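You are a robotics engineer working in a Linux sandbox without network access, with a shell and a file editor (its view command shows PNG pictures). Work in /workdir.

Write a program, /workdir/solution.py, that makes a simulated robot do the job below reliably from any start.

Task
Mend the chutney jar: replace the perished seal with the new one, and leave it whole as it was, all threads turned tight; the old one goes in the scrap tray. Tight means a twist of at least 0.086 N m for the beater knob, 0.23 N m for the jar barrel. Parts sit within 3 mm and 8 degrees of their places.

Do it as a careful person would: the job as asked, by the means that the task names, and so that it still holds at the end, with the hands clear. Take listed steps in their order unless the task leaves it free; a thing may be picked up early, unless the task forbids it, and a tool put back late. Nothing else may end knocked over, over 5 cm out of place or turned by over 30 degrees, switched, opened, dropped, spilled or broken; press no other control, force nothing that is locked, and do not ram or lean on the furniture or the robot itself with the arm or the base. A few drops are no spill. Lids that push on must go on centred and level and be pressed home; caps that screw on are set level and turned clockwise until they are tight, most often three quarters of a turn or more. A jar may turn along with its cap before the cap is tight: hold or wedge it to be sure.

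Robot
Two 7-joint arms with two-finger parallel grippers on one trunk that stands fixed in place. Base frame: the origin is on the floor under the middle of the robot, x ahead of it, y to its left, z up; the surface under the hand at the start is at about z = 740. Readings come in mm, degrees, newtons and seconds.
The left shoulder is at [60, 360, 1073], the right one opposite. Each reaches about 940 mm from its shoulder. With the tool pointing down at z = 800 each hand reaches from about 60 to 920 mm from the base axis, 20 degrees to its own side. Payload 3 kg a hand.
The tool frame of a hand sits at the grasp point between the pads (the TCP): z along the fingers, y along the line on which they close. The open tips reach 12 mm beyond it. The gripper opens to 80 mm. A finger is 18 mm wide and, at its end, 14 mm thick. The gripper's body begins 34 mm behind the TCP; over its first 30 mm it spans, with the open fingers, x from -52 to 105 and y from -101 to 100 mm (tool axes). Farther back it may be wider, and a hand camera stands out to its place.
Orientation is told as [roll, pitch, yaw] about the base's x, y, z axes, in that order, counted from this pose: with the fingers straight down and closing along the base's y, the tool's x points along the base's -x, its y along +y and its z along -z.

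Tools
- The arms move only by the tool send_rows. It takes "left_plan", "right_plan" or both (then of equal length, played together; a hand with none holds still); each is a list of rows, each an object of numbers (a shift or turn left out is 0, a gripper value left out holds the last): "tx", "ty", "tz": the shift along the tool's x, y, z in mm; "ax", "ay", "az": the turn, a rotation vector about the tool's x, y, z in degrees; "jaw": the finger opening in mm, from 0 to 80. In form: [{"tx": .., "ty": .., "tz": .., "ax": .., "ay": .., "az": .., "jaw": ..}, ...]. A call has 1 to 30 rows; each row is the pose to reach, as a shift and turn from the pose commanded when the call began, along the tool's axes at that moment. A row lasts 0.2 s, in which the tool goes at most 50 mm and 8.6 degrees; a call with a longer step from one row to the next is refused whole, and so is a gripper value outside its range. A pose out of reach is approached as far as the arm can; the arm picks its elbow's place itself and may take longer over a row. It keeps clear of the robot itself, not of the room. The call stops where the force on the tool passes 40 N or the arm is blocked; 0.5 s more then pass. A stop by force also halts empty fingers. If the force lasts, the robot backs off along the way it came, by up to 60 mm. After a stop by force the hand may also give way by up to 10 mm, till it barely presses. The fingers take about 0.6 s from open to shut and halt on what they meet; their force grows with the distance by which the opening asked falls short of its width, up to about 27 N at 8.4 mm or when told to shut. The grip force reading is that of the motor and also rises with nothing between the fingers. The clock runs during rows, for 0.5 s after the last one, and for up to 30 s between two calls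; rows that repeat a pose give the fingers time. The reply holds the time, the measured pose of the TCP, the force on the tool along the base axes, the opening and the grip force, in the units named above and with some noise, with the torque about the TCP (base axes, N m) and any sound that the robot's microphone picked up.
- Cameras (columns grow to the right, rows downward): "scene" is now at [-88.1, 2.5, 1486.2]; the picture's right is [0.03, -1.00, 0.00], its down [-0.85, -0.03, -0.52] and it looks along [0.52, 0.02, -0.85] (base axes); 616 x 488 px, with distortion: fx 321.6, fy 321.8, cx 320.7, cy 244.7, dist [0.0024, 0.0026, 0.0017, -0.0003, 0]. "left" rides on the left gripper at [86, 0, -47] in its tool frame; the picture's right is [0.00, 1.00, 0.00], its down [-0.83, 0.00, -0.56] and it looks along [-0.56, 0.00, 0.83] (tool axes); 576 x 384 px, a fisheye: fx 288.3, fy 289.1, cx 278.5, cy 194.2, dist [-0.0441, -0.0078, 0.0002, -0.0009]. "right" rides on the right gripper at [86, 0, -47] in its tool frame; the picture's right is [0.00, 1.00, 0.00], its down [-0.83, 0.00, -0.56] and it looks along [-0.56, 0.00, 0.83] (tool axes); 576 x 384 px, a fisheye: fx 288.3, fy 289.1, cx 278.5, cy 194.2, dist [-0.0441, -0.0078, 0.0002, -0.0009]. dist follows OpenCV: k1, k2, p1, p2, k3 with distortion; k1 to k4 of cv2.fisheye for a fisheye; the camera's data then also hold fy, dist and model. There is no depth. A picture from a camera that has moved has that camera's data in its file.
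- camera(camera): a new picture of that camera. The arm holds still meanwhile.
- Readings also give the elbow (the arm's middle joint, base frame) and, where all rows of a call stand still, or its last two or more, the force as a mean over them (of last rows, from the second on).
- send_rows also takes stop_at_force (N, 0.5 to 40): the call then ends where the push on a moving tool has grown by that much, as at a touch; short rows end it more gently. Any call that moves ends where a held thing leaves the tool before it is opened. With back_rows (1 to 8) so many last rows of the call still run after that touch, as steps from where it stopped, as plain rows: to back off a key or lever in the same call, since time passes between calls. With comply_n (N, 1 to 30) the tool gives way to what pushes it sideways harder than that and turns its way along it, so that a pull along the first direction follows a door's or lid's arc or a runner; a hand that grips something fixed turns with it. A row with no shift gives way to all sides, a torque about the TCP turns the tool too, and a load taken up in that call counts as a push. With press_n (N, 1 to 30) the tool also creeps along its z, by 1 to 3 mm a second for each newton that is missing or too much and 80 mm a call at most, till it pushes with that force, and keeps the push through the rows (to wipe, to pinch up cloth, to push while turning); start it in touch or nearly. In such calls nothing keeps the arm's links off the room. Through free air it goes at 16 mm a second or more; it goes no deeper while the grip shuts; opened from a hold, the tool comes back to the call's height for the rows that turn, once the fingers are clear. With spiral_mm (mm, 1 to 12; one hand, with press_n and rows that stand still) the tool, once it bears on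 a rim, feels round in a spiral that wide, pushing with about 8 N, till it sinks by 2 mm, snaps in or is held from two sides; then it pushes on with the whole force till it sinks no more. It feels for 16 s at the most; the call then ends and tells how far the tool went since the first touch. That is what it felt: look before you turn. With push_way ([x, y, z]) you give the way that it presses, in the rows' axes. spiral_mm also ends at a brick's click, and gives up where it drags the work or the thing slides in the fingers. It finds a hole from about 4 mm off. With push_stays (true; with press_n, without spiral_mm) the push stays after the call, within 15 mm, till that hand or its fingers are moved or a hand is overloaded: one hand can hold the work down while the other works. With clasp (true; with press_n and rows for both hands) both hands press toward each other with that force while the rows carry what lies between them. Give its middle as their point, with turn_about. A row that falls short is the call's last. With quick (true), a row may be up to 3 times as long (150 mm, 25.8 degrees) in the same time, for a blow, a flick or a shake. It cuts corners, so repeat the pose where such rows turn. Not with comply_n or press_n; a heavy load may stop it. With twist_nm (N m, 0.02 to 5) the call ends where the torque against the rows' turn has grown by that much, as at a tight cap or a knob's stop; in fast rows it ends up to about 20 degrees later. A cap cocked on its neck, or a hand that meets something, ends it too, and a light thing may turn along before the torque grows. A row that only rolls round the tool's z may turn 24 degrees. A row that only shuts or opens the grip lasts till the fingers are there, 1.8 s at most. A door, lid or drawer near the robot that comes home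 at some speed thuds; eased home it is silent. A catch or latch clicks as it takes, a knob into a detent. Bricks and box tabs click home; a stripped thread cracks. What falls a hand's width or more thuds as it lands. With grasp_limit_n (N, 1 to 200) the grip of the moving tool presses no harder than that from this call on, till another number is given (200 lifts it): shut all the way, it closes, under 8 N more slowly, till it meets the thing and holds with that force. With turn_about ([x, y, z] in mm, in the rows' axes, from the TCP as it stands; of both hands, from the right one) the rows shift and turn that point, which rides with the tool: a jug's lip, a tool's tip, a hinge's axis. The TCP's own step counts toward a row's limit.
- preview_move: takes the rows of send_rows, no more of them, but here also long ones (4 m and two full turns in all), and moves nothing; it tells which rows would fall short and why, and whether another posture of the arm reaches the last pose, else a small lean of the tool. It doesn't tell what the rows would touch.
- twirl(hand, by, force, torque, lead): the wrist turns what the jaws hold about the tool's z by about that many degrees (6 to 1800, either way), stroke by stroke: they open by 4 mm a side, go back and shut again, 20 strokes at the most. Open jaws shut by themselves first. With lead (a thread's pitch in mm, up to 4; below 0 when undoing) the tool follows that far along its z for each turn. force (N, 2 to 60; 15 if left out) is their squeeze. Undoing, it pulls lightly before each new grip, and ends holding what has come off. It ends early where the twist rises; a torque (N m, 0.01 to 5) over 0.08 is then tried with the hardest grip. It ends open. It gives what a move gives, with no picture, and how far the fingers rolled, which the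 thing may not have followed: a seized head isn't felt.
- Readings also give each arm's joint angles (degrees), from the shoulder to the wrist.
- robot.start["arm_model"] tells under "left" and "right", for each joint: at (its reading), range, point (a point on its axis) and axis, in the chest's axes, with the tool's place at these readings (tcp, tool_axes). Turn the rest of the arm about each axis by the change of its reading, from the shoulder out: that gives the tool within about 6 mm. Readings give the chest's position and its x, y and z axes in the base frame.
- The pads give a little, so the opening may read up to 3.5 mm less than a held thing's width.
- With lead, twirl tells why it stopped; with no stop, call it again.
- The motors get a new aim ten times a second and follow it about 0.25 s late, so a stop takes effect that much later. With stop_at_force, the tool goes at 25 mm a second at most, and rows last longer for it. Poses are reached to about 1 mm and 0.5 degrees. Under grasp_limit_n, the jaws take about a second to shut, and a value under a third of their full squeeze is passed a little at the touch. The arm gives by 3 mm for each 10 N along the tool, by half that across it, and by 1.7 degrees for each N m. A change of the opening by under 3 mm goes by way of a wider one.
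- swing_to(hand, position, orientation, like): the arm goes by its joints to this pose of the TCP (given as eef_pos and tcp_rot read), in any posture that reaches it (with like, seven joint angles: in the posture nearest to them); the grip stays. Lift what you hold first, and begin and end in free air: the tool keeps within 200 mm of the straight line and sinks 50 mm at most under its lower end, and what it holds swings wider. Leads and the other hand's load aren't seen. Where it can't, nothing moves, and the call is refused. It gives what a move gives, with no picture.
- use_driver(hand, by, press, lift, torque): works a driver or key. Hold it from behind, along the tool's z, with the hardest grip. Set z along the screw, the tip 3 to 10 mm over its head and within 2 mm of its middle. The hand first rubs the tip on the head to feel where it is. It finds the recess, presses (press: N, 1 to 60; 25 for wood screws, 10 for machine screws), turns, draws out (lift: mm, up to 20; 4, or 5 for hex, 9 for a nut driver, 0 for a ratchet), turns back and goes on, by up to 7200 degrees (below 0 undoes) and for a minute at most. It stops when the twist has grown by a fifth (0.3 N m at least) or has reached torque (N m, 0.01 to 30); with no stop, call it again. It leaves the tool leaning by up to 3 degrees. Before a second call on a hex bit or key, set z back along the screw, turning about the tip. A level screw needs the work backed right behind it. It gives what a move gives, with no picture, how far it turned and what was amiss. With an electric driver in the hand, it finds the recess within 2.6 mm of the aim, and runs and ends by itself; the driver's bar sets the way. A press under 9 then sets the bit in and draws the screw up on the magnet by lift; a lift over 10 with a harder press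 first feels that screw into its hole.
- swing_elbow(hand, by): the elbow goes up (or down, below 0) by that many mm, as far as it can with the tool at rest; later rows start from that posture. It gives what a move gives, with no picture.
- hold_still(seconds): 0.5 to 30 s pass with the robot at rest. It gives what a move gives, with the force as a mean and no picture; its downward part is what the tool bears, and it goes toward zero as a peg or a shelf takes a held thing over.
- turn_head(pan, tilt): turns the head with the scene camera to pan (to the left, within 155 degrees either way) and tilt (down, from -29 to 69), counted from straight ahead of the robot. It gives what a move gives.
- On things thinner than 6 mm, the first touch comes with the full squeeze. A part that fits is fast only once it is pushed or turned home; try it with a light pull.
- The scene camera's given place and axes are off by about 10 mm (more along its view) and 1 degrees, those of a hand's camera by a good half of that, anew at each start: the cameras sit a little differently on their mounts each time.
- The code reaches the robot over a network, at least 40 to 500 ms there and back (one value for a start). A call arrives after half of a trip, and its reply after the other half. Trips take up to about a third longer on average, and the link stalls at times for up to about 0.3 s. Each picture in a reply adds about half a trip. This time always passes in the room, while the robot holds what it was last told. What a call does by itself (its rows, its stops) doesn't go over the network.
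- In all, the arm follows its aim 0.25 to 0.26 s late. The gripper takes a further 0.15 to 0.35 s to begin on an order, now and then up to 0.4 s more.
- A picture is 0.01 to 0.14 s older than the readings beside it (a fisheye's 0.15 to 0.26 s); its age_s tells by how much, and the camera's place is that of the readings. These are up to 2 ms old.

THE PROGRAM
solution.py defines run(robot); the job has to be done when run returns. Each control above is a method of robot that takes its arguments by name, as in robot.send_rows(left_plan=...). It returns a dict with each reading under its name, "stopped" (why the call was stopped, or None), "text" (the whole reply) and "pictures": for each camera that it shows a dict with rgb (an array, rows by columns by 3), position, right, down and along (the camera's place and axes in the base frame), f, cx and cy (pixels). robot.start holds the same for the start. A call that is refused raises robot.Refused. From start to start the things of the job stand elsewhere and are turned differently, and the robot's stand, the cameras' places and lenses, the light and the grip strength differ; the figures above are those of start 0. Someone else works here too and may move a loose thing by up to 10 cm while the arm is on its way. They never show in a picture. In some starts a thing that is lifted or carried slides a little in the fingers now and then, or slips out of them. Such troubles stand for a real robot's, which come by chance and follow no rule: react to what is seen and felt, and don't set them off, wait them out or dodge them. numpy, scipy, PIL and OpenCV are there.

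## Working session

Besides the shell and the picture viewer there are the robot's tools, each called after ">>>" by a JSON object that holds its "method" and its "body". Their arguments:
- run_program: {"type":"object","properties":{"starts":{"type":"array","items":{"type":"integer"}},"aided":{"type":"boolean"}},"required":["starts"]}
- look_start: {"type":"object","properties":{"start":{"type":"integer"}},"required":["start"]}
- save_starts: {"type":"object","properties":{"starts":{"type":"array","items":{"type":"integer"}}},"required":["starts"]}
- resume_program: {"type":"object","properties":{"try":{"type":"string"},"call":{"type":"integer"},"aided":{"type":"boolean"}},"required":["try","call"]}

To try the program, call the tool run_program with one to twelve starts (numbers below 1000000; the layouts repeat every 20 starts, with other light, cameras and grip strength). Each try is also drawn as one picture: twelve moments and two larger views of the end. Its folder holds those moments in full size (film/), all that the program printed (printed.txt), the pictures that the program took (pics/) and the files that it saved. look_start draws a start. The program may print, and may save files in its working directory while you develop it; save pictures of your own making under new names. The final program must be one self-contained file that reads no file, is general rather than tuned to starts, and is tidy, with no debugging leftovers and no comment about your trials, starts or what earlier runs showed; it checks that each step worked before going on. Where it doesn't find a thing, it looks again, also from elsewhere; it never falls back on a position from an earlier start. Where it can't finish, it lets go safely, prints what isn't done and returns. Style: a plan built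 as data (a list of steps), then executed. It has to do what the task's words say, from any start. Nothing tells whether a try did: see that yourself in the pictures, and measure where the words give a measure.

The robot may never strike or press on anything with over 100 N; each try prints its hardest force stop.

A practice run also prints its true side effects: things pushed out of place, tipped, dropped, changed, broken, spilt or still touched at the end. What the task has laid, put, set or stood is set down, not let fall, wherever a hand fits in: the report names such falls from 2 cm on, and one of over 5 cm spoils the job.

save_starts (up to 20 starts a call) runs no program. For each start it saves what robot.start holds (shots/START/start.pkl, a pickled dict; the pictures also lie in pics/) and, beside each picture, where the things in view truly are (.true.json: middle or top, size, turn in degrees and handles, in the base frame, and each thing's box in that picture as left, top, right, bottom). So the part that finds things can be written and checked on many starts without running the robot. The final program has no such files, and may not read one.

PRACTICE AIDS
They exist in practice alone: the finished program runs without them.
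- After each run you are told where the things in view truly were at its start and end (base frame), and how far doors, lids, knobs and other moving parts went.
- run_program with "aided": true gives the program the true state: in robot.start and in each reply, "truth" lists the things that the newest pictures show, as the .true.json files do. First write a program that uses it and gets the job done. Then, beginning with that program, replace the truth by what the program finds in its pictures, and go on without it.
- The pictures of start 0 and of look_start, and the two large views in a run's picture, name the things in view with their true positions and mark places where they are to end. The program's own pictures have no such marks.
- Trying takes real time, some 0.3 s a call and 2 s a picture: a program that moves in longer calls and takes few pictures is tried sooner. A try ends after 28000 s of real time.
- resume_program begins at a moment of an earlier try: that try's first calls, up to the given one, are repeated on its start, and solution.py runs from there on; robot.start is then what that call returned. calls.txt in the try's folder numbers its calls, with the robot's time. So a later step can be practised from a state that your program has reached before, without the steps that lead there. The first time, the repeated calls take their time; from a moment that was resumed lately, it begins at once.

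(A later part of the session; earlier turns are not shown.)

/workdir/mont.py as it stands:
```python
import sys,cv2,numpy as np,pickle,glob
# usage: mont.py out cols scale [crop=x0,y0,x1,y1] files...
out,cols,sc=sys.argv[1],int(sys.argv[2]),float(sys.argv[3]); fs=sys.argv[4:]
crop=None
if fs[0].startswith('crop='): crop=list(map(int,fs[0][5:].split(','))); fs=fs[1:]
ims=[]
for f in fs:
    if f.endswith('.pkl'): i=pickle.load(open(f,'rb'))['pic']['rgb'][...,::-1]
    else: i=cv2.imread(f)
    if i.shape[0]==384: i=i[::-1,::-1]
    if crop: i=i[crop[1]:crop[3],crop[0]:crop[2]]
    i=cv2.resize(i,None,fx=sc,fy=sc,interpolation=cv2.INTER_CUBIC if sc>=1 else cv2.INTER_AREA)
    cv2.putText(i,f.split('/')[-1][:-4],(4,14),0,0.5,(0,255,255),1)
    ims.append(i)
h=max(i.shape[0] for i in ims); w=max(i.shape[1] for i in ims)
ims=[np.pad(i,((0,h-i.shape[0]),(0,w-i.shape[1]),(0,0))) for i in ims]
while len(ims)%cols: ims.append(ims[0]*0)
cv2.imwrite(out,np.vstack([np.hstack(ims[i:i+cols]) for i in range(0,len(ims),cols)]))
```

```bash
cd /workdir; R=$(ls -d runs/* | tail -1); cat $R/printed.txt | cut -c1-200;  python3 mont.py tmp/b.png 3 2 crop=130,0,450,200 $R/a[0-7].pkl
```

```text
[0. 0. 0.] 1 0 err [0.  0.1 0. ] [0.0, 0.0, 0.0] 5.1
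[0. 0. 0.] 1 0 err [0. 0. 0.] [0.0, 0.0, 0.0] 6.1
[0. 0. 0.] 1 0 err [0.  0.1 0. ] [0.0, 0.0, 0.0] 7.1
[0.3 0.  0. ] 1 0 err [-0.3  0.1  0. ] [0.0, 0.0, 0.0] 8.1
[0.3 0.  0. ] 1 0 err [-0.6  0.1  0. ] [0.0, 0.0, 0.0] 9.1
[0.3 0.  0. ] 1 0 err [ 0.3 -0.1  0. ] [0.0, 0.0, 0.0] 10.1
[0.3 0.  0. ] 1 0 err [-0.  -0.1  0.1] [0.0, 0.0, 0.0] 11.1
[0.3 0.  0. ] 1 0 err [-0.3 -0.1  0.1] [0.0, 0.0, 0.0] 12.1
[0.3 0.  0. ] 1 0 err [-0.2 -0.1  0.7] [0.0, 0.0, 0.0] 13.2
[-0.3  0.   0. ] 1 0 err [0.1 0.  0.6] [0.0, 0.0, 0.0] 14.3
[-0.3  0.   0. ] 1 0 err [0.4 0.  0.6] [0.0, 0.0, 0.0] 15.3
[-0.3  0.   0. ] 1 0 err [-0.4  0.2  0.6] [0.0, 0.0, 0.0] 16.3
[-0.3  0.   0. ] 1 0 err [-0.1  0.2  0.5] [0.0, 0.0, 0.0] 17.4
[-0.3  0.   0. ] 1 0 err [0.2 0.2 0.5] [0.0, 0.0, 0.0] 18.4
[-0.3  0.   0. ] 1 0 err [-0.6 -0.1  0.8] [0.0, 0.0, 0.0] 19.3
[0.  0.3 0. ] 1 0 err [-0.1 -0.6  0.6] [0.0, 0.0, 0.0] 20.4
[0.  0.3 0. ] 1 0 err [-0.1  0.1  0.6] [0.0, 0.0, 0.0] 21.4
[0.  0.3 0. ] 1 0 err [ 0.  -0.2  0.6] [0.0, 0.0, 0.0] 22.4
[0.  0.3 0. ] 1 0 err [ 0.  -0.5  0.6] [0.0, 0.0, 0.0] 23.4
[0.  0.3 0. ] 1 0 err [ 0.  -0.9  0.6] [0.0, 0.0, 0.0] 24.4
[0.  0.3 0. ] 1 0 err [ 0.  -1.1  0.6] [0.0, 0.0, 0.0] 25.5
[ 0.  -0.3  0. ] 1 0 err [ 0.  -0.8  0.6] [0.0, 0.0, 0.0] 26.5
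[ 0.  -0.3  0. ] 1 0 err [ 0.  -0.5  0.6] [0.0, 0.0, 0.0] 27.5
[ 0.  -0.3  0. ] 1 0 err [ 0.  -0.2  0.6] [0.0, 0.0, 0.0] 28.6
[ 0.  -0.3  0. ] 1 0 err [ 0.2 -0.9  0.5] [0.0, 0.0, 0.0] 29.6
[ 0.  -0.3  0. ] 1 0 err [ 0.1 -0.5  0.5] [0.0, 0.0, 0.0] 30.6
[ 0.  -0.3  0. ] 1 0 err [ 0.1 -0.2  0.5] [0.0, 0.0, 0.0] 31.6
[ 0.   0.  -0.3] 1 0 err [ 0.1 -0.2  0.8] [0.0, 0.0, 0.0] 32.6
[ 0.   0.  -0.3] 1 0 err [ 0.2 -0.3  0.2] [0.0, 0.0, 0.0] 33.7
[ 0.   0.  -0.3] 1 0 err [ 0.2 -0.3  0.6] [0.0, 0.0, 0.0] 34.7
[ 0.   0.  -0.3] 1 0 err [ 0.2 -0.3  0.9] [0.0, 0.0, 0.0] 35.7
[  0.   0. -20.] 4 0 err [0.3 0.1 0.5] [0.0, 0.0, 0.0] 37.3
[0. 0. 0.] 1 0 err [0.2 0.1 0.7] [0.0, 0.0, 0.0] 38.3
[ 0.  0. 20.] 4 0 err [0.  0.  0.6] [0.0, 0.0, 0.0] 39.9
[0. 0. 0.] 1 0 err [0.  0.1 0.4] [0.0, 0.0, 0.0] 40.9
[  0.   0. -20.] 4 0 err [ 0.2  0.2 -0.1] [0.0, 0.0, 0.0] 42.5
[0. 0. 0.] 1 0 err [0.2 0.2 0.1] [0.0, 0.0, 0.0] 43.5
[ 0.  0. 20.] 4 0 err [ 0.  -0.2  0.5] [0.0, 0.0, 0.0] 45.2
[0. 0. 0.] 1 0 err [0.  0.1 0.5] [0.0, 0.0, 0.0] 46.2
[  0.   0. -20.] 20 0 err [0.2 0.1 0.9] [0.0, 0.0, 0.0] 51.0
[ 0.  0. 20.] 20 0 err [-0.1  0.2  0.8] [0.0, 0.0, 0.0] 55.8
[  0.   0. -20.] 20 0 err [0.  0.3 1.1] [0.0, 0.0, 0.0] 60.6
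[ 0.  0. 20.] 20 0 err [-0.4  0.3  0.6] [0.0, 0.0, 0.0] 65.4
[ 0.  0. -3.] 3 0 err [0.3 0.2 0.6] [0.0, 0.0, 0.0] 66.8
[ 0.  0. -3.] 3 0 err [0.3 0.2 1. ] [0.0, 0.0, 0.0] 68.2
[ 0.  0. -3.] 3 0 err [0.5 0.2 0.5] [0.0, 0.0, 0.0] 69.6
[ 0.  0. -3.] 3 0 err [-0.8  0.2  0.3] [0.0, 0.0, 0.0] 71.0
[ 0.  0. -3.] 3 0 err [-0.5  0.5  0.5] [0.0, 0.0, 0.0] 72.4
[ 0.  0. -3.] 3 0 err [-0.5 -0.3  0.7] [0.0, 0.0, 0.0] 73.8
[ 0.  0. -3.] 3 0 err [-0.5  0.   0.6] [0.0, 0.0, 0.0] 75.2
[ 0.  0. -3.] 3 0 err [-0.4 -0.3  0.3] [0.0, 0.0, 0.0] 76.6
[ 0.  0. 20.] 4 4 err [-0.7  0.   0.6] [0.0, 0.0, 0.0] 79.0
[  0.   0. -20.] 4 4 err [-0.3  0.1  0.7] [0.0, 0.0, 0.0] 81.4
[ 0.  0. 20.] 4 4 err [-0.2  0.1  0.4] [0.0, 0.0, 0.0] 83.8
[  0.   0. -20.] 4 4 err [ 0.  -0.3  1.1] [0.0, 0.0, 0.0] 86.2
[50. 30.  0.] 3 2 err [0.  0.2 0.5] [0.0, 0.0, 0.0] 88.0
[-50. -30.   0.] 3 2 err [-0.6 -0.1  0.3] [0.0, 0.0, 0.0] 89.8
[50. 30.  0.] 3 2 err [-0.6 -0.3  0.8] [0.0, 0.0, 0.0] 91.7
[-50. -30.   0.] 3 2 err [-0.4 -0.5  0.2] [0.0, 0.0, 0.0] 93.5
 t 100.6 p [560.1, 79.6, 939.9] r [-0.6, -29.7, -89.3] F [0.2, 0.0, -0.3] T [-0.01, -0.03, 0.03] w 80.1 g 0.0 stop None
```

View /workdir/tmp/b.png

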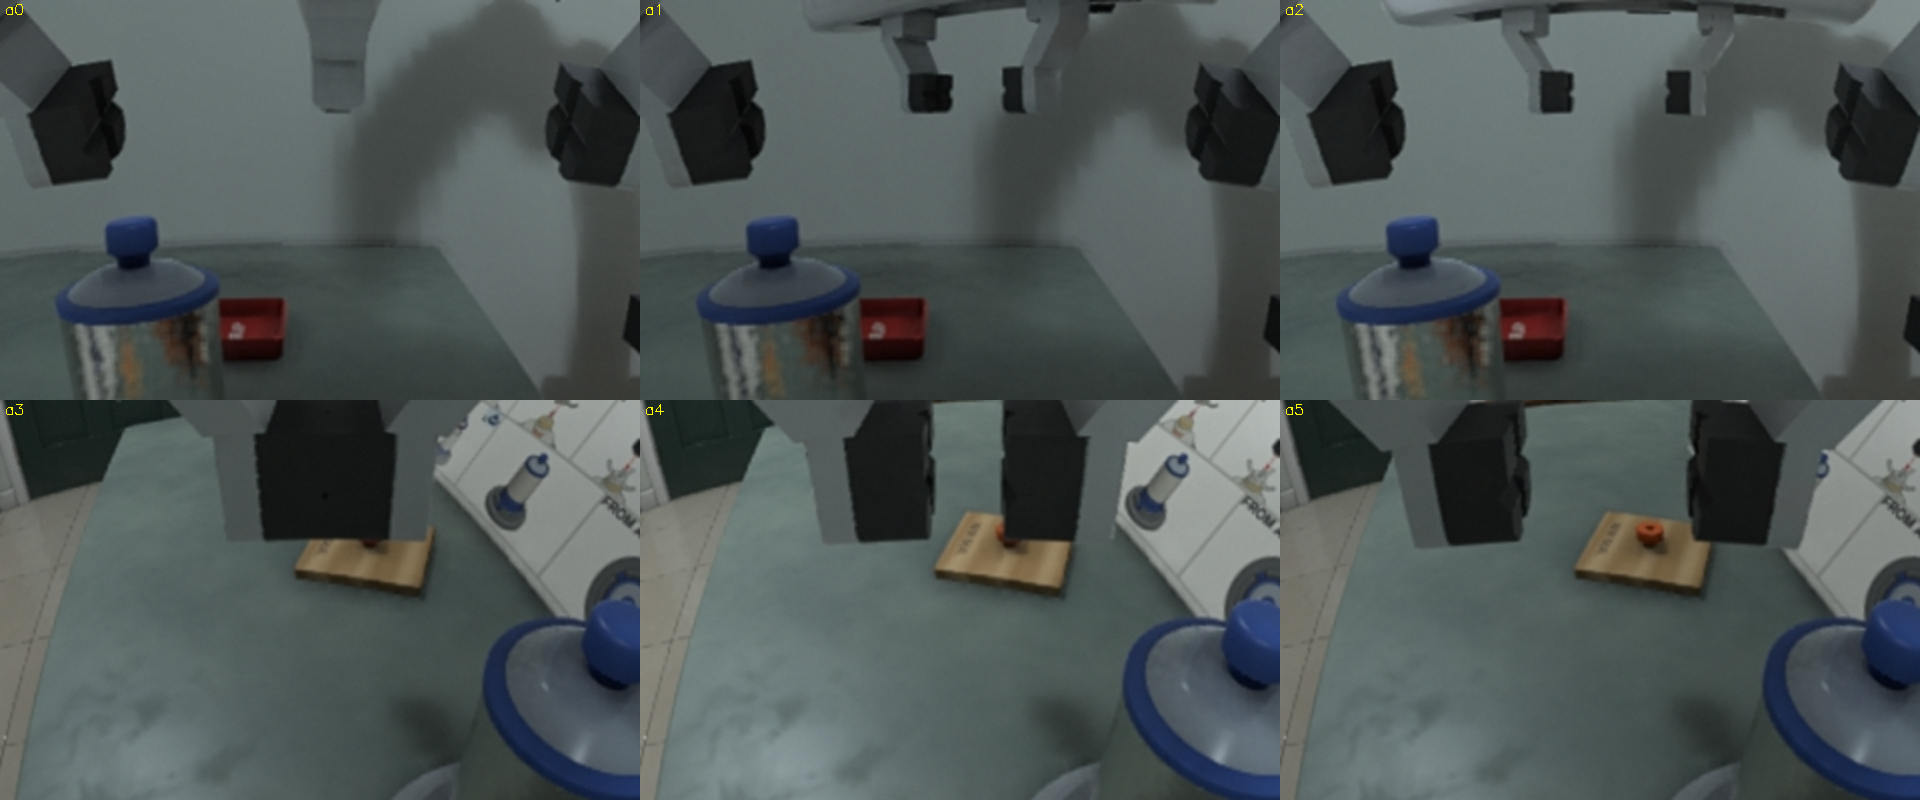

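```bash
cd /workdir; grep -h -o "stopped in.*" runs/00[34]_start5/printed.txt | sort | uniq | cut -c1-500; cat > ik.py <<'EOF'
import numpy as np,pickle
from scipy.spatial.transform import Rotation as Rot
from scipy.optimize import least_squares
st=pickle.load(open('shots/0/start.pkl','rb'))
def fk(h,q):
    m=st['arm_model'][h]; R=np.eye(3); t=np.zeros(3); pts=[]
    for a,p,u,v in zip(m['at'],m['point'],m['axis'],q):
        p=np.array(p); pts.append(R@p+t)
        Q=Rot.from_rotvec(np.array(u)/np.linalg.norm(u)*np.radians(v-a)).as_matrix()
        t=t+R@(p-Q@p); R=R@Q
    c=np.array([0,0,1073.])
    return R@np.array(m['tcp'])+t+c, R@np.array(m['tool_axes']).T, np.array(pts)+c
def side(phi,al,up):
    phi,al=np.radians([phi,al])
    z=np.array([np.cos(phi)*np.cos(al),np.sin(phi)*np.cos(al),-np.sin(al)])
    y=np.array([-np.sin(phi),np.cos(phi),0])*(-1 if up else 1)
    return np.column_stack([np.cross(y,z),y,z])
def ik(h,p,R,q0):
    rg=np.array(st['arm_model'][h]['range']); mid=rg.mean(1); half=(rg[:,1]-rg[:,0])/2
    def f(q):
        a,B,pts=fk(h,q)
        return np.r_[a-p,Rot.from_matrix(B@R.T).as_rotvec(degrees=True)*3,((q-mid)/half)**3*2,max(0,1050-pts[3][2])*0.02]
    r=least_squares(f,np.clip(q0,rg[:,0]+1,rg[:,1]-1),bounds=(rg[:,0],rg[:,1]))
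    a,B,pts=fk(h,r.x)
    return r.x,np.linalg.norm(r.fun[:6]),np.min(half-abs(r.x-mid)),pts
if __name__=='__main__':
    np.set_printoptions(suppress=True,precision=0,linewidth=200)
    h='right'
    for up in (0,1):
      for phi in (60,75,90,105):
        for J in [(412,97),(465,-62),(762,-71),(701,121),(600,0)]:
            R=side(phi,12,up); p=np.array([*J,810 if up else 850])-R[:,2]*10
            best=None
            for q0 in ([0,30,0,110,-90,60,0],[0,30,0,110,90,60,0],[0,30,0,110,-90,60,-150],[0,30,0,110,90,60,-150],[0,30,0,110,-90,60,100],[0,30,0,110,90,60,100]):
                r=ik(h,p,R,np.array(q0,float))
                if r[1]<1 and (best is None or r[2]>best[2]): best=r
            print(up,phi,J,None if best is None else (best[0],round(best[2]),best[3][3],best[3][5],best[3][6]))
EOF
python3 ik.py
```

```text
stopped in row 14 (right hand): the force on the tool changed by as much as was asked; the commanded pose now lies on the row's line, as far along as the tool got
stopped in row 2 (right hand): the force on the tool changed by as much as was asked; the commanded pose now lies on the row's line, as far along as the tool got
stopped in row 5 (right hand): the force on the tool passed its limit at 43 N (the readings are from after the stop); the commanded pose is now the measured one
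0 60 (412, 97) (array([-36.,  83.,  67., 135., 161.,  39., 109.]), 3, array([ 362., -484., 1077.]), array([ 381., -123.,  923.]), array([358.,   4., 873.]))
0 60 (465, -62) (array([  23.,   19.,    2.,  151.,  142.,   70., -174.]), 22, array([ 227., -289., 1345.]), array([ 360., -226.,  981.]), array([ 411., -155.,  873.]))
0 60 (762, -71) (array([ -11.,   53.,   31.,   95.,  107.,   39., -156.]), 46, array([ 357., -375., 1208.]), array([ 633., -222.,  974.]), array([ 708., -164.,  873.]))
0 60 (701, 121) (array([  19.,   52.,   18.,   87.,  134.,   37., -163.]), 30, array([ 334., -240., 1204.]), array([581., -35., 977.]), array([647.,  28., 873.]))
0 60 (600, 0) (array([  20.,   32.,    6.,  124.,  139.,   57., -166.]), 25, array([ 282., -270., 1296.]), array([ 485., -158.,  979.]), array([546., -93., 873.]))
0 75 (412, 97) (array([  43.,   25.,    0.,  138.,  145.,   64., -170.]), 19, array([ 211., -217., 1325.]), array([348., -87., 980.]), array([384.,  -7., 873.]))
0 75 (465, -62) (array([  16.,   22.,    2.,  146.,  120.,   71., -169.]), 28, array([ 244., -302., 1336.]), array([ 399., -245.,  980.]), array([ 437., -166.,  873.]))
0 75 (762, -71) (array([ -10.,   56.,   28.,   89.,   85.,   50., -141.]), 43, array([ 365., -377., 1190.]), array([ 658., -248.,  962.]), array([ 734., -175.,  873.]))
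0 75 (701, 121) (array([   8.,   58.,   30.,   84.,  102.,   37., -149.]), 41, array([ 358., -278., 1178.]), array([606., -57., 969.]), array([673.,  17., 873.]))
0 75 (600, 0) (array([  -5.,   40.,   28.,  118.,  111.,   51., -163.]), 46, array([ 320., -344., 1271.]), array([ 524., -181.,  977.]), array([ 572., -104.,  873.]))
0 90 (412, 97) (array([  29.,   28.,    9.,  133.,  122.,   64., -166.]), 41, array([ 245., -241., 1314.]), array([391., -97., 979.]), array([412., -11., 873.]))
0 90 (465, -62) (array([ -45.,   48.,   60.,  139.,   80.,   38., -164.]), 35, array([ 296., -497., 1252.]), array([ 441., -257.,  978.]), array([ 465., -170.,  873.]))
0 90 (762, -71) (array([  -2.,   60.,   15.,   76.,   75.,   68., -132.]), 39, array([ 374., -351., 1162.]), array([ 697., -271.,  953.]), array([ 762., -179.,  873.]))
0 90 (701, 121) (array([  12.,   61.,   21.,   76.,   85.,   53., -135.]), 38, array([ 361., -266., 1160.]), array([639., -78., 956.]), array([701.,  13., 873.]))
0 90 (600, 0) (array([ -20.,   50.,   43.,  112.,   78.,   46., -150.]), 49, array([ 344., -403., 1228.]), array([ 556., -196.,  970.]), array([ 600., -108.,  873.]))
0 105 (412, 97) (array([ -15.,   48.,   52.,  127.,   84.,   41., -161.]), 47, array([ 336., -366., 1248.]), array([434., -99., 976.]), array([440.,  -7., 873.]))
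0 105 (465, -62) (array([ -43.,   50.,   57.,  133.,   56.,   46., -149.]), 41, array([ 306., -494., 1240.]), array([ 472., -264.,  969.]), array([ 493., -166.,  873.]))
0 105 (762, -71) (array([   3.,   72.,    7.,   53.,   69.,   87., -125.]), 27, array([ 385., -334., 1095.]), array([ 744., -285.,  944.]), array([ 790., -175.,  873.]))
0 105 (701, 121) (array([  18.,   69.,   10.,   59.,   76.,   72., -125.]), 30, array([ 364., -248., 1112.]), array([684., -92., 945.]), array([729.,  17., 873.]))
0 105 (600, 0) (array([ -12.,   51.,   33.,  102.,   64.,   62., -141.]), 48, array([ 352., -374., 1218.]), array([ 598., -206.,  962.]), array([ 628., -104.,  873.]))
1 60 (412, 97) (array([-18.,  59.,  55., 135., 156.,  52., -40.]), 8, array([ 362., -385., 1194.]), array([ 362., -103.,  921.]), array([358.,   4., 833.]))
1 60 (465, -62) (array([-41.,  52.,  53., 143., 132.,  46., -25.]), 31, array([ 314., -491., 1231.]), array([ 400., -250.,  933.]), array([ 411., -155.,  833.]))
1 60 (762, -71) (array([-14.,  60.,  35.,  91., 105.,  37.,  21.]), 39, array([ 370., -387., 1173.]), array([ 638., -225.,  936.]), array([ 708., -164.,  833.]))
1 60 (701, 121) (array([  5.,  65.,  37.,  82., 128.,  29.,   5.]), 34, array([ 369., -285., 1149.]), array([598., -43., 941.]), array([647.,  28., 833.]))
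1 60 (600, 0) (array([-20.,  54.,  46., 117., 130.,  39., -10.]), 34, array([ 351., -405., 1214.]), array([ 516., -176.,  940.]), array([546., -93., 833.]))
1 75 (412, 97) (array([-12.,  51.,  50., 131., 136.,  44., -20.]), 28, array([ 347., -358., 1228.]), array([391., -99., 936.]), array([384.,  -7., 833.]))
1 75 (465, -62) (array([-39.,  49.,  52., 139., 108.,  42.,  -7.]), 35, array([ 313., -479., 1241.]), array([ 425., -252.,  940.]), array([ 437., -166.,  833.]))
1 75 (762, -71) (array([-6., 60., 22., 85., 89., 53., 36.]), 39, array([ 373., -361., 1167.]), array([ 661., -248.,  924.]), array([ 734., -175.,  833.]))
1 75 (701, 121) (array([  8.,  63.,  29.,  80., 102.,  38.,  29.]), 36, array([ 366., -274., 1150.]), array([609., -58., 930.]), array([673.,  17., 833.]))
1 75 (600, 0) (array([-18.,  53.,  43., 114., 104.,  40.,  10.]), 46, array([ 352., -397., 1214.]), array([ 534., -184.,  940.]), array([ 572., -104.,  833.]))
1 90 (412, 97) (array([-11.,  51.,  48., 128., 111.,  41.,  -2.]), 46, array([ 346., -353., 1231.]), array([415., -97., 941.]), array([412., -11., 833.]))
1 90 (465, -62) (array([-30.,  44.,  44., 135.,  87.,  49.,  10.]), 39, array([ 316., -443., 1259.]), array([ 449., -256.,  940.]), array([ 465., -170.,  833.]))
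1 90 (762, -71) (array([ 2., 65.,  9., 72., 80., 71., 45.]), 34, array([ 380., -336., 1134.]), array([ 699., -270.,  915.]), array([ 762., -179.,  833.]))
1 90 (701, 121) (array([15., 65., 16., 72., 88., 55., 43.]), 34, array([ 363., -253., 1133.]), array([641., -78., 918.]), array([701.,  13., 833.]))
1 90 (600, 0) (array([ -9.,  51.,  31., 108.,  85.,  53.,  26.]), 48, array([ 352., -364., 1219.]), array([ 562., -196.,  933.]), array([ 600., -108.,  833.]))
1 105 (412, 97) (array([ -4.,  48.,  40., 123.,  89.,  48.,  16.]), 51, array([ 339., -327., 1240.]), array([439., -97., 938.]), array([440.,  -7., 833.]))
1 105 (465, -62) (array([-14.,  40.,  28., 128.,  74.,  64.,  20.]), 46, array([ 321., -387., 1268.]), array([ 487., -258.,  936.]), array([ 493., -166.,  833.]))
1 105 (762, -71) (array([ 4., 79.,  4., 46., 71., 89., 55.]), 20, array([ 385., -329., 1055.]), array([ 745., -284.,  905.]), array([ 790., -175.,  833.]))
1 105 (701, 121) (array([20., 75.,  7., 54., 79., 73., 54.]), 24, array([ 364., -240., 1078.]), array([685., -92., 906.]), array([729.,  17., 833.]))
1 105 (600, 0) (array([ 4., 51., 15., 98., 76., 71., 33.]), 48, array([ 355., -319., 1207.]), array([ 604., -203.,  927.]), array([ 628., -104.,  833.]))
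```

```bash
cd /workdir; cat > lib1.py <<'EOF'
import numpy as np, cv2, pickle, json
from scipy.spatial.transform import Rotation as Rot
R0=np.diag([-1.,1,-1])
def rot(rpy): return Rot.from_euler('xyz',rpy,degrees=True).as_matrix()@R0
def rpy_of(R): return Rot.from_matrix(R@R0.T).as_euler('xyz',degrees=True)
def down(yaw): return rot([0,0,yaw])
def side(phi,al):
    phi,al=np.radians([phi,al])
    z=np.array([np.cos(phi)*np.cos(al),np.sin(phi)*np.cos(al),-np.sin(al)])
    y=np.array([np.sin(phi),-np.cos(phi),0])
    return np.column_stack([np.cross(y,z),y,z])
class Bot:
    def __init__(s,robot):
        s.r=robot; s.last=robot.start; s.truth={}; s.note(robot.start)
        s.L=Arm(s,'left'); s.R=Arm(s,'right')
    def note(s,rep):
        if 'left_eef_pos' in rep: s.last=rep
        for x in rep.get('truth') or []: s.truth[x['name']]=x
        return rep
    def pic(s,c,name=None):
        rep=s.note(s.r.camera(camera=c)); p=rep['pictures'][c]
        if name: pickle.dump(dict(pic=p,truth=rep.get('truth'),rep={k:v for k,v in s.last.items() if k!='pictures'},cam=c),open(name+'.pkl','wb'))
        return p
    def tr(s,*names):
        print('      ',[(n,t['centre'],t['yaw'],t['tilt']) for n,t in s.truth.items() if any(x in n for x in names)])
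class Arm:
    def __init__(s,b,h): s.b=b; s.h=h; s.sync()
    def get(s,k): return s.b.last[s.h+'_'+k]
    @property
    def p(s): return np.array(s.get('eef_pos'),float)
    @property
    def M(s): return rot(s.get('tcp_rot'))
    @property
    def yaw(s):
        j=s.get('joint angles')[6]; g=30-j if s.h=='right' else j-30
        y=rpy_of(s.aR)[2]; return y+360*round((g-y)/360)
    def sync(s): s.ap=s.p; s.aR=s.M
    def show(s,tag=''):
        l=s.b.last; st=l['stopped']
        print(tag,s.h[0],'t',l['t'],'p',s.get('eef_pos'),'r',s.get('tcp_rot'),'F',l.get(s.h+'_mean force',s.get('ft_force')),'T',s.get('wrist_torque'),'w',s.get('gripper_width'),'g',s.get('gripper_force'),('STOP '+st[:90]) if st else '',[ (k,v) for k,v in l.items() if 'sound' in k or 'heard' in k or 'reach' in k or 'micro' in k] or '')
    def send(s,poses,jaw=None,**k):
        rows=[]
        for p,R in poses:
            d=s.aR.T@(p-s.ap); v=Rot.from_matrix(s.aR.T@R).as_rotvec(degrees=True)
            r=dict(zip(('tx','ty','tz','ax','ay','az'),map(float,np.r_[d,v])))
            if jaw is not None: r['jaw']=float(jaw)
            rows.append(r)
        rep=s.b.note(s.b.r.send_rows(**{s.h+'_plan':rows},**k))
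        s.ap,s.aR=poses[-1]
        if rep['stopped'] or 'press_n' in k or 'out of reach' in rep['text']: s.sync()
        elif np.linalg.norm(s.get('ft_force'))<2:
            s.ap=s.ap+0.25*(s.p-s.ap)
            s.aR=Rot.from_rotvec(0.25*Rot.from_matrix(s.M@s.aR.T).as_rotvec()).as_matrix()@s.aR
        return rep
    def go(s,p=None,R=None,jaw=None,step=30,astep=8,hold=0,**k):
        p0,Ra=s.ap,s.aR
        p=p0 if p is None else np.array(p,float)
        if R is None: rv=np.zeros(3)
        elif np.isscalar(R):
            dy=R-s.yaw; rv=None
            if abs(dy)>150:
                s.go(p0+(p-p0)/2,s.yaw+dy/2,jaw,step,astep,0,**k); return s.go(p,R,jaw,step,astep,hold,**k)
            rv=Rot.from_matrix(Ra.T@down(R)).as_rotvec(degrees=True)
        else: rv=Rot.from_matrix(Ra.T@R).as_rotvec(degrees=True)
        n=int(max(1,np.ceil(np.linalg.norm(p-p0)/step),np.ceil(np.linalg.norm(rv)/astep)))
        poses=[(p0+(p-p0)*i/n,Ra@Rot.from_rotvec(rv*i/n,degrees=True).as_matrix()) for i in list(range(1,n+1))+[n]*hold]
        for i in range(0,len(poses),30):
            rep=s.send(poses[i:i+30],jaw,**k)
            if rep['stopped'] or 'out of reach' in rep['text']: break
        return rep
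    def z(s,z,**k): return s.go([*s.ap[:2],z],**k)
    def jaw(s,w,**k): return s.go(jaw=w,**k)
    def swing(s,p,R,like=None):
        k={} if like is None else dict(like=like)
        rep=s.b.note(s.b.r.swing_to(hand=s.h,position=[float(x) for x in p],orientation=[float(x) for x in rpy_of(R)],**k)); s.ap=np.array(p,float); s.aR=R
        return rep
    def twirl(s,**k):
        rep=s.b.note(s.b.r.twirl(hand=s.h,**k)); s.sync()
        print('twirl',k,{a:rep.get(a) for a in ('fingers rolled','strokes','stopped')},[l for l in rep['text'].split('\n')[21:]]); s.show()
        return rep
    def pic(s,name=None): return s.b.pic(s.h,name)
EOF
cat > solution.py <<'EOF'
import sys,os
sys.path.insert(0,'/workdir')
from lib1 import *
def run(robot):
    b=Bot(robot); L,R=b.L,b.R
    J=np.array(b.truth['jar holder']['centre'][:2])
    L.go([J[0]-60,J[1]+260,1100],0)
    S=side(85,10); G=np.array([*J,812.])-S[:,2]*8
    R.swing(G-S[:,2]*90+[0,0,70],S,like=[-10,52,35,110,90,50,22]); R.show('swing'); print(R.get('joint angles'))
    R.go(G-S[:,2]*70,S); R.show(); R.pic('a0')
    R.go(G,S,stop_at_force=4); R.show(); R.pic('a1')
    R.jaw(0,grasp_limit_n=200); R.show('hold')
    L.go([*J,980],-5,jaw=45); L.show(); L.go([*J,930],-5); L.show(); L.pic('a2')
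    L.go([*J,892],stop_at_force=4); L.show(); print(b.last['text'][-400:])
    L.jaw(0,grasp_limit_n=200); L.show('grip'); b.pic('scene','a3')
    for z in range(893,908,1):
        L.go([*J,z],hold=2); L.show('pull'); 
        if z%3==0: L.pic(); b.tr('lid','barrel')
    L.go([*J,940]); L.pic('a4'); R.pic('a5'); L.show()
    R.jaw(80); R.go(G-S[:,2]*70,S); R.go(G-S[:,2]*90+[0,0,70],S)
    R.swing([J[0]-50,J[1]-280,1000],down(0),like=[0,10,0,110,0,60,10]); R.show(); print(R.get('joint angles'))
    P=J+[-120,130]
    L.go([*P,940]); L.z(790); L.z(765,step=2,stop_at_force=3); L.show('lid down'); L.jaw(45); L.z(830); L.pic('a6'); L.go([*P,950]); L.go([J[0]-60,J[1]+300,1050],0)
    R.go([*J,940],0); R.pic('a7'); R.z(890); R.pic('a8'); R.go([*J,850],stop_at_force=4); R.show(); R.jaw(0); R.show('barrel'); R.pic('a9')
    for i in range(1,8):
        R.go(None,i*3,hold=2); R.show('turn')
    R.pic(); b.tr('barrel','foot')
EOF
```

```text
(no output)
```

>>> {"method": "run_program", "body": {"starts": [5], "aided": true}}

```text
start 5: the program ran to its end; ended at 88 s after 63 calls; force stops 0; side effects: cj barrel is still touched; picture: runs/009_start5/film.png
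truly, at the start (base frame, mm): jar holder middle [641.0, -42.0, 754.0], turned -89.0 degrees; jar foot middle [636.0, -42.0, 790.0], turned -89.0 degrees; new seal middle [638.0, 229.0, 760.0], turned -114.0 degrees; jar barrel middle [641.0, -42.0, 822.0], turned -89.0 degrees; chutney jar lid middle [641.0, -42.0, 879.0], turned -89.0 degrees; scrap top [648.0, -307.0, 744.0], turned -87.0 degrees; chutney jar leaflet middle [840.0, 234.0, 873.0], turned -85.0 degrees; spares board middle [638.0, 229.0, 751.0], turned -114.0 degrees; scrap tray middle [648.0, -307.0, 751.0], turned -87.0 degrees
truly, at the end (base frame, mm): jar holder middle [641.0, -42.0, 754.0], turned -88.0 degrees; jar foot middle [636.0, -42.0, 791.0], turned -86.0 degrees; new seal middle [638.0, 229.0, 760.0], turned -114.0 degrees; jar barrel middle [641.0, -42.0, 823.0], turned -68.0 degrees; chutney jar lid middle [519.0, 88.0, 759.0], turned -88.0 degrees; scrap top [648.0, -307.0, 744.0], turned -87.0 degrees; scrap tray middle [648.0, -307.0, 751.0], turned -87.0 degrees; spares board middle [638.0, 229.0, 751.0], turned -114.0 degrees; chutney jar leaflet middle [840.0, 234.0, 873.0], turned -85.0 degrees
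5, -0.01, 0.0] w 20.0 g 27.2  
pull l t 38.0 p [641.1, -42.3, 904.8] r [-0.3, -0.3, -5.2] F [1.21, -0.94, 2.42] T [-0.05, -0.06, 0.02] w 20.0 g 26.8  
       [('jar barrel', [640.0, -42.0, 822.0], -88.0, 0), ('chutney jar lid', [640.0, -42.0, 879.0], -88.0, 0)]
pull l t 39.9 p [641.0, -42.4, 904.9] r [-0.2, -0.2, -5.1] F [2.46, -0.84, 2.32] T [-0.09, -0.05, 0.01] w 20.0 g 27.2  
pull l t 41.3 p [641.1, -42.4, 904.8] r [-0.2, -0.1, -5.2] F [1.48, -0.62, 0.36] T [-0.04, -0.05, 0.01] w 20.0 g 27.0  
pull l t 43.4 p [640.7, -42.3, 905.1] r [-0.1, -0.1, -5.2] F [1.01, -0.33, -0.16] T [-0.03, -0.04, 0.0] w 20.0 g 27.0  
       [('jar barrel', [640.0, -42.0, 823.0], -88.0, 0), ('chutney jar lid', [640.0, -42.0, 879.0], -88.0, 0)]
pull l t 45.2 p [641.0, -42.5, 905.9] r [-0.1, -0.1, -5.2] F [1.89, -0.17, -1.58] T [0.01, -0.05, -0.04] w 20.0 g 26.7  
 l t 47.2 p [640.8, -42.3, 939.2] r [0.0, 0.0, -5.2] F [-0.2, -0.2, -0.5] T [-0.02, 0.01, -0.01] w 20.0 g 27.0  [('heard', 'pop')]
 r t 55.1 p [590.6, -322.3, 999.8] r [0.1, 0.1, 0.1] F [0.6, 0.6, 0.4] T [-0.03, 0.01, -0.02] w 80.1 g 0.1  
[1.0, 2.2, 3.1, 127.0, -0.1, 50.9, 4.0]
lid down l t 60.9 p [520.4, 87.6, 785.4] r [-0.1, 0.0, -5.2] F [1.1, 0.5, -0.6] T [0.0, -0.02, -0.04] w 20.0 g 27.1 STOP stopped in row 5 (left hand): the force on the tool changed by as much as was asked; the c 
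 r t 75.4 p [640.4, -41.7, 850.0] r [0.1, 0.1, 0.0] F [-0.6, -0.1, -0.1] T [-0.02, 0.0, -0.02] w 80.1 g 0.1  
barrel r t 77.3 p [640.5, -41.6, 850.2] r [0.0, 0.1, 0.0] F [0.28, 0.42, 0.24] T [-0.02, 0.01, 0.03] w 67.1 g 26.4  
turn r t 79.3 p [641.4, -42.0, 850.2] r [-0.1, 0.1, 2.5] F [2.05, 0.01, -0.31] T [0.01, -0.03, -0.45] w 67.1 g 27.0  
turn r t 80.7 p [641.4, -42.0, 850.2] r [-0.1, 0.1, 5.2] F [0.44, -0.06, 0.2] T [-0.01, 0.0, -0.38] w 67.1 g 27.0  
turn r t 82.1 p [641.2, -42.0, 850.3] r [-0.1, 0.0, 8.5] F [2.51, 0.52, -0.08] T [0.0, -0.03, -0.38] w 67.1 g 26.9  
turn r t 83.6 p [641.3, -42.0, 850.3] r [-0.1, 0.1, 12.0] F [0.41, -0.3, -0.15] T [-0.02, -0.01, -0.31] w 67.1 g 26.7  
turn r t 85.0 p [641.2, -42.0, 850.3] r [-0.1, 0.0, 14.5] F [2.82, 0.72, 0.03] T [-0.04, 0.0, -0.28] w 67.1 g 27.0  
turn r t 86.4 p [641.3, -42.0, 850.4] r [0.0, 0.1, 17.9] F [0.35, 0.5, -0.08] T [0.06, 0.03, -0.2] w 67.1 g 27.2  
turn r t 87.9 p [641.1, -42.0, 850.5] r [-0.1, -0.1, 20.9] F [2.79, 0.0, 0.37] T [-0.01, -0.03, -0.19] w 67.1 g 26.6  
       [('jar foot', [636.0, -42.0, 791.0], -86.0, 0), ('jar barrel', [641.0, -42.0, 823.0], -68.0, 0)]
```

```bash
cd /workdir; R=$(ls -d runs/* | tail -1); cat $R/printed.txt | cut -c1-250 | head -48;  python3 mont.py tmp/b.png 4 0.8 $R/a[0-9].pkl
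```

```text
swing r t 4.0 p [632.8, -138.0, 898.9] r [-0.2, 80.0, -95.1] F [0.6, -0.2, 0.1] T [0.01, 0.01, 0.04] w 79.9 g 0.1  
[-24.3, 37.6, 31.5, 115.9, 80.3, 62.2, 32.7]
 r t 5.4 p [634.3, -119.1, 824.8] r [0.0, 80.1, -94.9] F [0.0, -0.2, -1.0] T [0.03, 0.01, -0.01] w 79.9 g 0.1  
 r t 9.4 p [639.6, -49.5, 813.9] r [-0.2, 80.0, -95.1] F [0.4, 0.9, -0.2] T [-0.01, -0.04, 0.0] w 79.9 g 0.1  
hold r t 11.8 p [639.8, -49.9, 813.5] r [-0.4, 80.0, -95.3] F [0.03, 0.09, -0.03] T [0.0, 0.0, 0.0] w 67.2 g 27.3  
 l t 14.8 p [640.9, -41.5, 980.7] r [0.0, 0.0, -5.2] F [0.8, -0.4, 0.3] T [-0.02, 0.01, -0.02] w 45.0 g 0.1  
 l t 15.9 p [640.9, -41.9, 930.4] r [0.0, 0.0, -5.2] F [0.4, -0.4, -0.2] T [-0.01, 0.01, -0.01] w 45.0 g 0.1  
 l t 18.6 p [641.2, -42.0, 906.1] r [-0.1, 0.0, -5.2] F [-0.7, -0.6, 0.0] T [-0.03, 0.0, -0.01] w 45.0 g 0.1 STOP stopped in row 2 (left hand): the force on the tool changed by as much as was asked (hand  
57.3, -393.7, 1202.5]
left joints allow a turn about the tool's z of: [260.0, -110.0]
chest position: [-0.1, -0.1, 1073.0]
chest axes: [[1.0, 0.0, 0.0], [0.0, 1.0, 0.0], [0.0, 0.0, 1.0]]
head pan, tilt: [-3.1, 53.1]
stopped in row 2 (left hand): the force on the tool changed by as much as was asked (hand on the other arm); the commanded pose now lies on the row's line, as far along as the tool got
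grip l t 20.4 p [640.9, -42.3, 906.4] r [-0.1, 0.0, -5.1] F [0.02, 0.1, 0.28] T [-0.01, 0.01, 0.04] w 19.6 g 26.8  
pull l t 22.4 p [641.8, -42.8, 904.7] r [-0.2, -0.4, -5.2] F [-5.23, 4.92, 19.77] T [0.08, 0.07, -0.01] w 20.0 g 27.0  
pull l t 23.8 p [641.8, -42.8, 904.7] r [-0.2, -0.4, -5.2] F [-4.93, 4.81, 18.42] T [0.05, 0.05, 0.01] w 20.0 g 26.7  
       [('jar barrel', [641.0, -43.0, 822.0], -88.0, 0), ('chutney jar lid', [641.0, -43.0, 879.0], -88.0, 0)]
pull l t 25.7 p [641.7, -42.7, 904.6] r [-0.2, -0.4, -5.2] F [-4.05, 2.27, 16.39] T [0.05, 0.01, 0.02] w 20.0 g 27.6  
pull l t 27.1 p [641.7, -42.7, 904.6] r [-0.2, -0.4, -5.2] F [-2.79, 1.83, 14.69] T [0.03, 0.05, 0.0] w 20.0 g 26.8  
pull l t 28.5 p [641.6, -42.7, 904.6] r [-0.2, -0.4, -5.2] F [-2.27, 1.25, 12.69] T [0.0, 0.03, 0.0] w 20.0 g 27.1  
       [('jar barrel', [641.0, -43.0, 822.0], -88.0, 0), ('chutney jar lid', [641.0, -43.0, 879.0], -88.0, 0)]
pull l t 30.4 p [641.6, -42.7, 904.6] r [-0.2, -0.4, -5.2] F [-1.39, 1.09, 11.24] T [0.01, 0.0, 0.0] w 20.0 g 27.3  
pull l t 31.8 p [641.6, -42.7, 904.6] r [-0.2, -0.4, -5.2] F [-0.96, 0.06, 8.79] T [0.0, -0.02, -0.03] w 20.0 g 27.0  
pull l t 33.2 p [641.5, -42.6, 904.6] r [-0.2, -0.4, -5.2] F [-0.31, 0.24, 7.48] T [0.01, -0.02, -0.02] w 20.0 g 27.8  
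       [('jar barrel', [640.0, -42.0, 822.0], -88.0, 0), ('chutney jar lid', [640.0, -42.0, 879.0], -88.0, 0)]
pull l t 35.1 p [641.5, -42.6, 904.6] r [-0.2, -0.3, -5.2] F [0.7, -0.27, 5.45] T [-0.03, -0.01, -0.01] w 20.0 g 26.7  
pull l t 36.6 p [641.4, -42.5, 904.6] r [-0.3, -0.3, -5.2] F [1.07, -1.12, 3.83] T [-0.05, -0.01, 0.0] w 20.0 g 27.2  
pull l t 38.0 p [641.1, -42.3, 904.8] r [-0.3, -0.3, -5.2] F [1.21, -0.94, 2.42] T [-0.05, -0.06, 0.02] w 20.0 g 26.8  
       [('jar barrel', [640.0, -42.0, 822.0], -88.0, 0), ('chutney jar lid', [640.0, -42.0, 879.0], -88.0, 0)]
pull l t 39.9 p [641.0, -42.4, 904.9] r [-0.2, -0.2, -5.1] F [2.46, -0.84, 2.32] T [-0.09, -0.05, 0.01] w 20.0 g 27.2  
pull l t 41.3 p [641.1, -42.4, 904.8] r [-0.2, -0.1, -5.2] F [1.48, -0.62, 0.36] T [-0.04, -0.05, 0.01] w 20.0 g 27.0  
pull l t 43.4 p [640.7, -42.3, 905.1] r [-0.1, -0.1, -5.2] F [1.01, -0.33, -0.16] T [-0.03, -0.04, 0.0] w 20.0 g 27.0  
       [('jar barrel', [640.0, -42.0, 823.0], -88.0, 0), ('chutney jar lid', [640.0, -42.0, 879.0], -88.0, 0)]
pull l t 45.2 p [641.0, -42.5, 905.9] r [-0.1, -0.1, -5.2] F [1.89, -0.17, -1.58] T [0.01, -0.05, -0.04] w 20.0 g 26.7  
 l t 47.2 p [640.8, -42.3, 939.2] r [0.0, 0.0, -5.2] F [-0.2, -0.2, -0.5] T [-0.02, 0.01, -0.01] w 20.0 g 27.0  [('heard', 'pop')]
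 r t 55.1 p [590.6, -322.3, 999.8] r [0.1, 0.1, 0.1] F [0.6, 0.6, 0.4] T [-0.03, 0.01, -0.02] w 80.1 g 0.1  
[1.0, 2.2, 3.1, 127.0, -0.1, 50.9, 4.0]
lid down l t 60.9 p [520.4, 87.6, 785.4] r [-0.1, 0.0, -5.2] F [1.1, 0.5, -0.6] T [0.0, -0.02, -0.04] w 20.0 g 27.1 STOP stopped in row 5 (left hand): the force on the tool changed by as much as was asked; the c 
 r t 75.4 p [640.4, -41.7, 850.0] r [0.1, 0.1, 0.0] F [-0.6, -0.1, -0.1] T [-0.02, 0.0, -0.02] w 80.1 g 0.1  
barrel r t 77.3 p [640.5, -41.6, 850.2] r [0.0, 0.1, 0.0] F [0.28, 0.42, 0.24] T [-0.02, 0.01, 0.03] w 67.1 g 26.4  
turn r t 79.3 p [641.4, -42.0, 850.2] r [-0.1, 0.1, 2.5] F [2.05, 0.01, -0.31] T [0.01, -0.03, -0.45] w 67.1 g 27.0  
turn r t 80.7 p [641.4, -42.0, 850.2] r [-0.1, 0.1, 5.2] F [0.44, -0.06, 0.2] T [-0.01, 0.0, -0.38] w 67.1 g 27.0  
turn r t 82.1 p [641.2, -42.0, 850.3] r [-0.1, 0.0, 8.5] F [2.51, 0.52, -0.08] T [0.0, -0.03, -0.38] w 67.1 g 26.9  
turn r t 83.6 p [641.3, -42.0, 850.3] r [-0.1, 0.1, 12.0] F [0.41, -0.3, -0.15] T [-0.02, -0.01, -0.31] w 67.1 g 26.7  
turn r t 85.0 p [641.2, -42.0, 850.3] r [-0.1, 0.0, 14.5] F [2.82, 0.72, 0.03] T [-0.04, 0.0, -0.28] w 67.1 g 27.0  
turn r t 86.4 p [641.3, -42.0, 850.4] r [0.0, 0.1, 17.9] F [0.35, 0.5, -0.08] T [0.06, 0.03, -0.2] w 67.1 g 27.2  
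turn r t 87.9 p [641.1, -42.0, 850.5] r [-0.1, -0.1, 20.9] F [2.79, 0.0, 0.37] T [-0.01, -0.03, -0.19] w 67.1 g 26.6  
```

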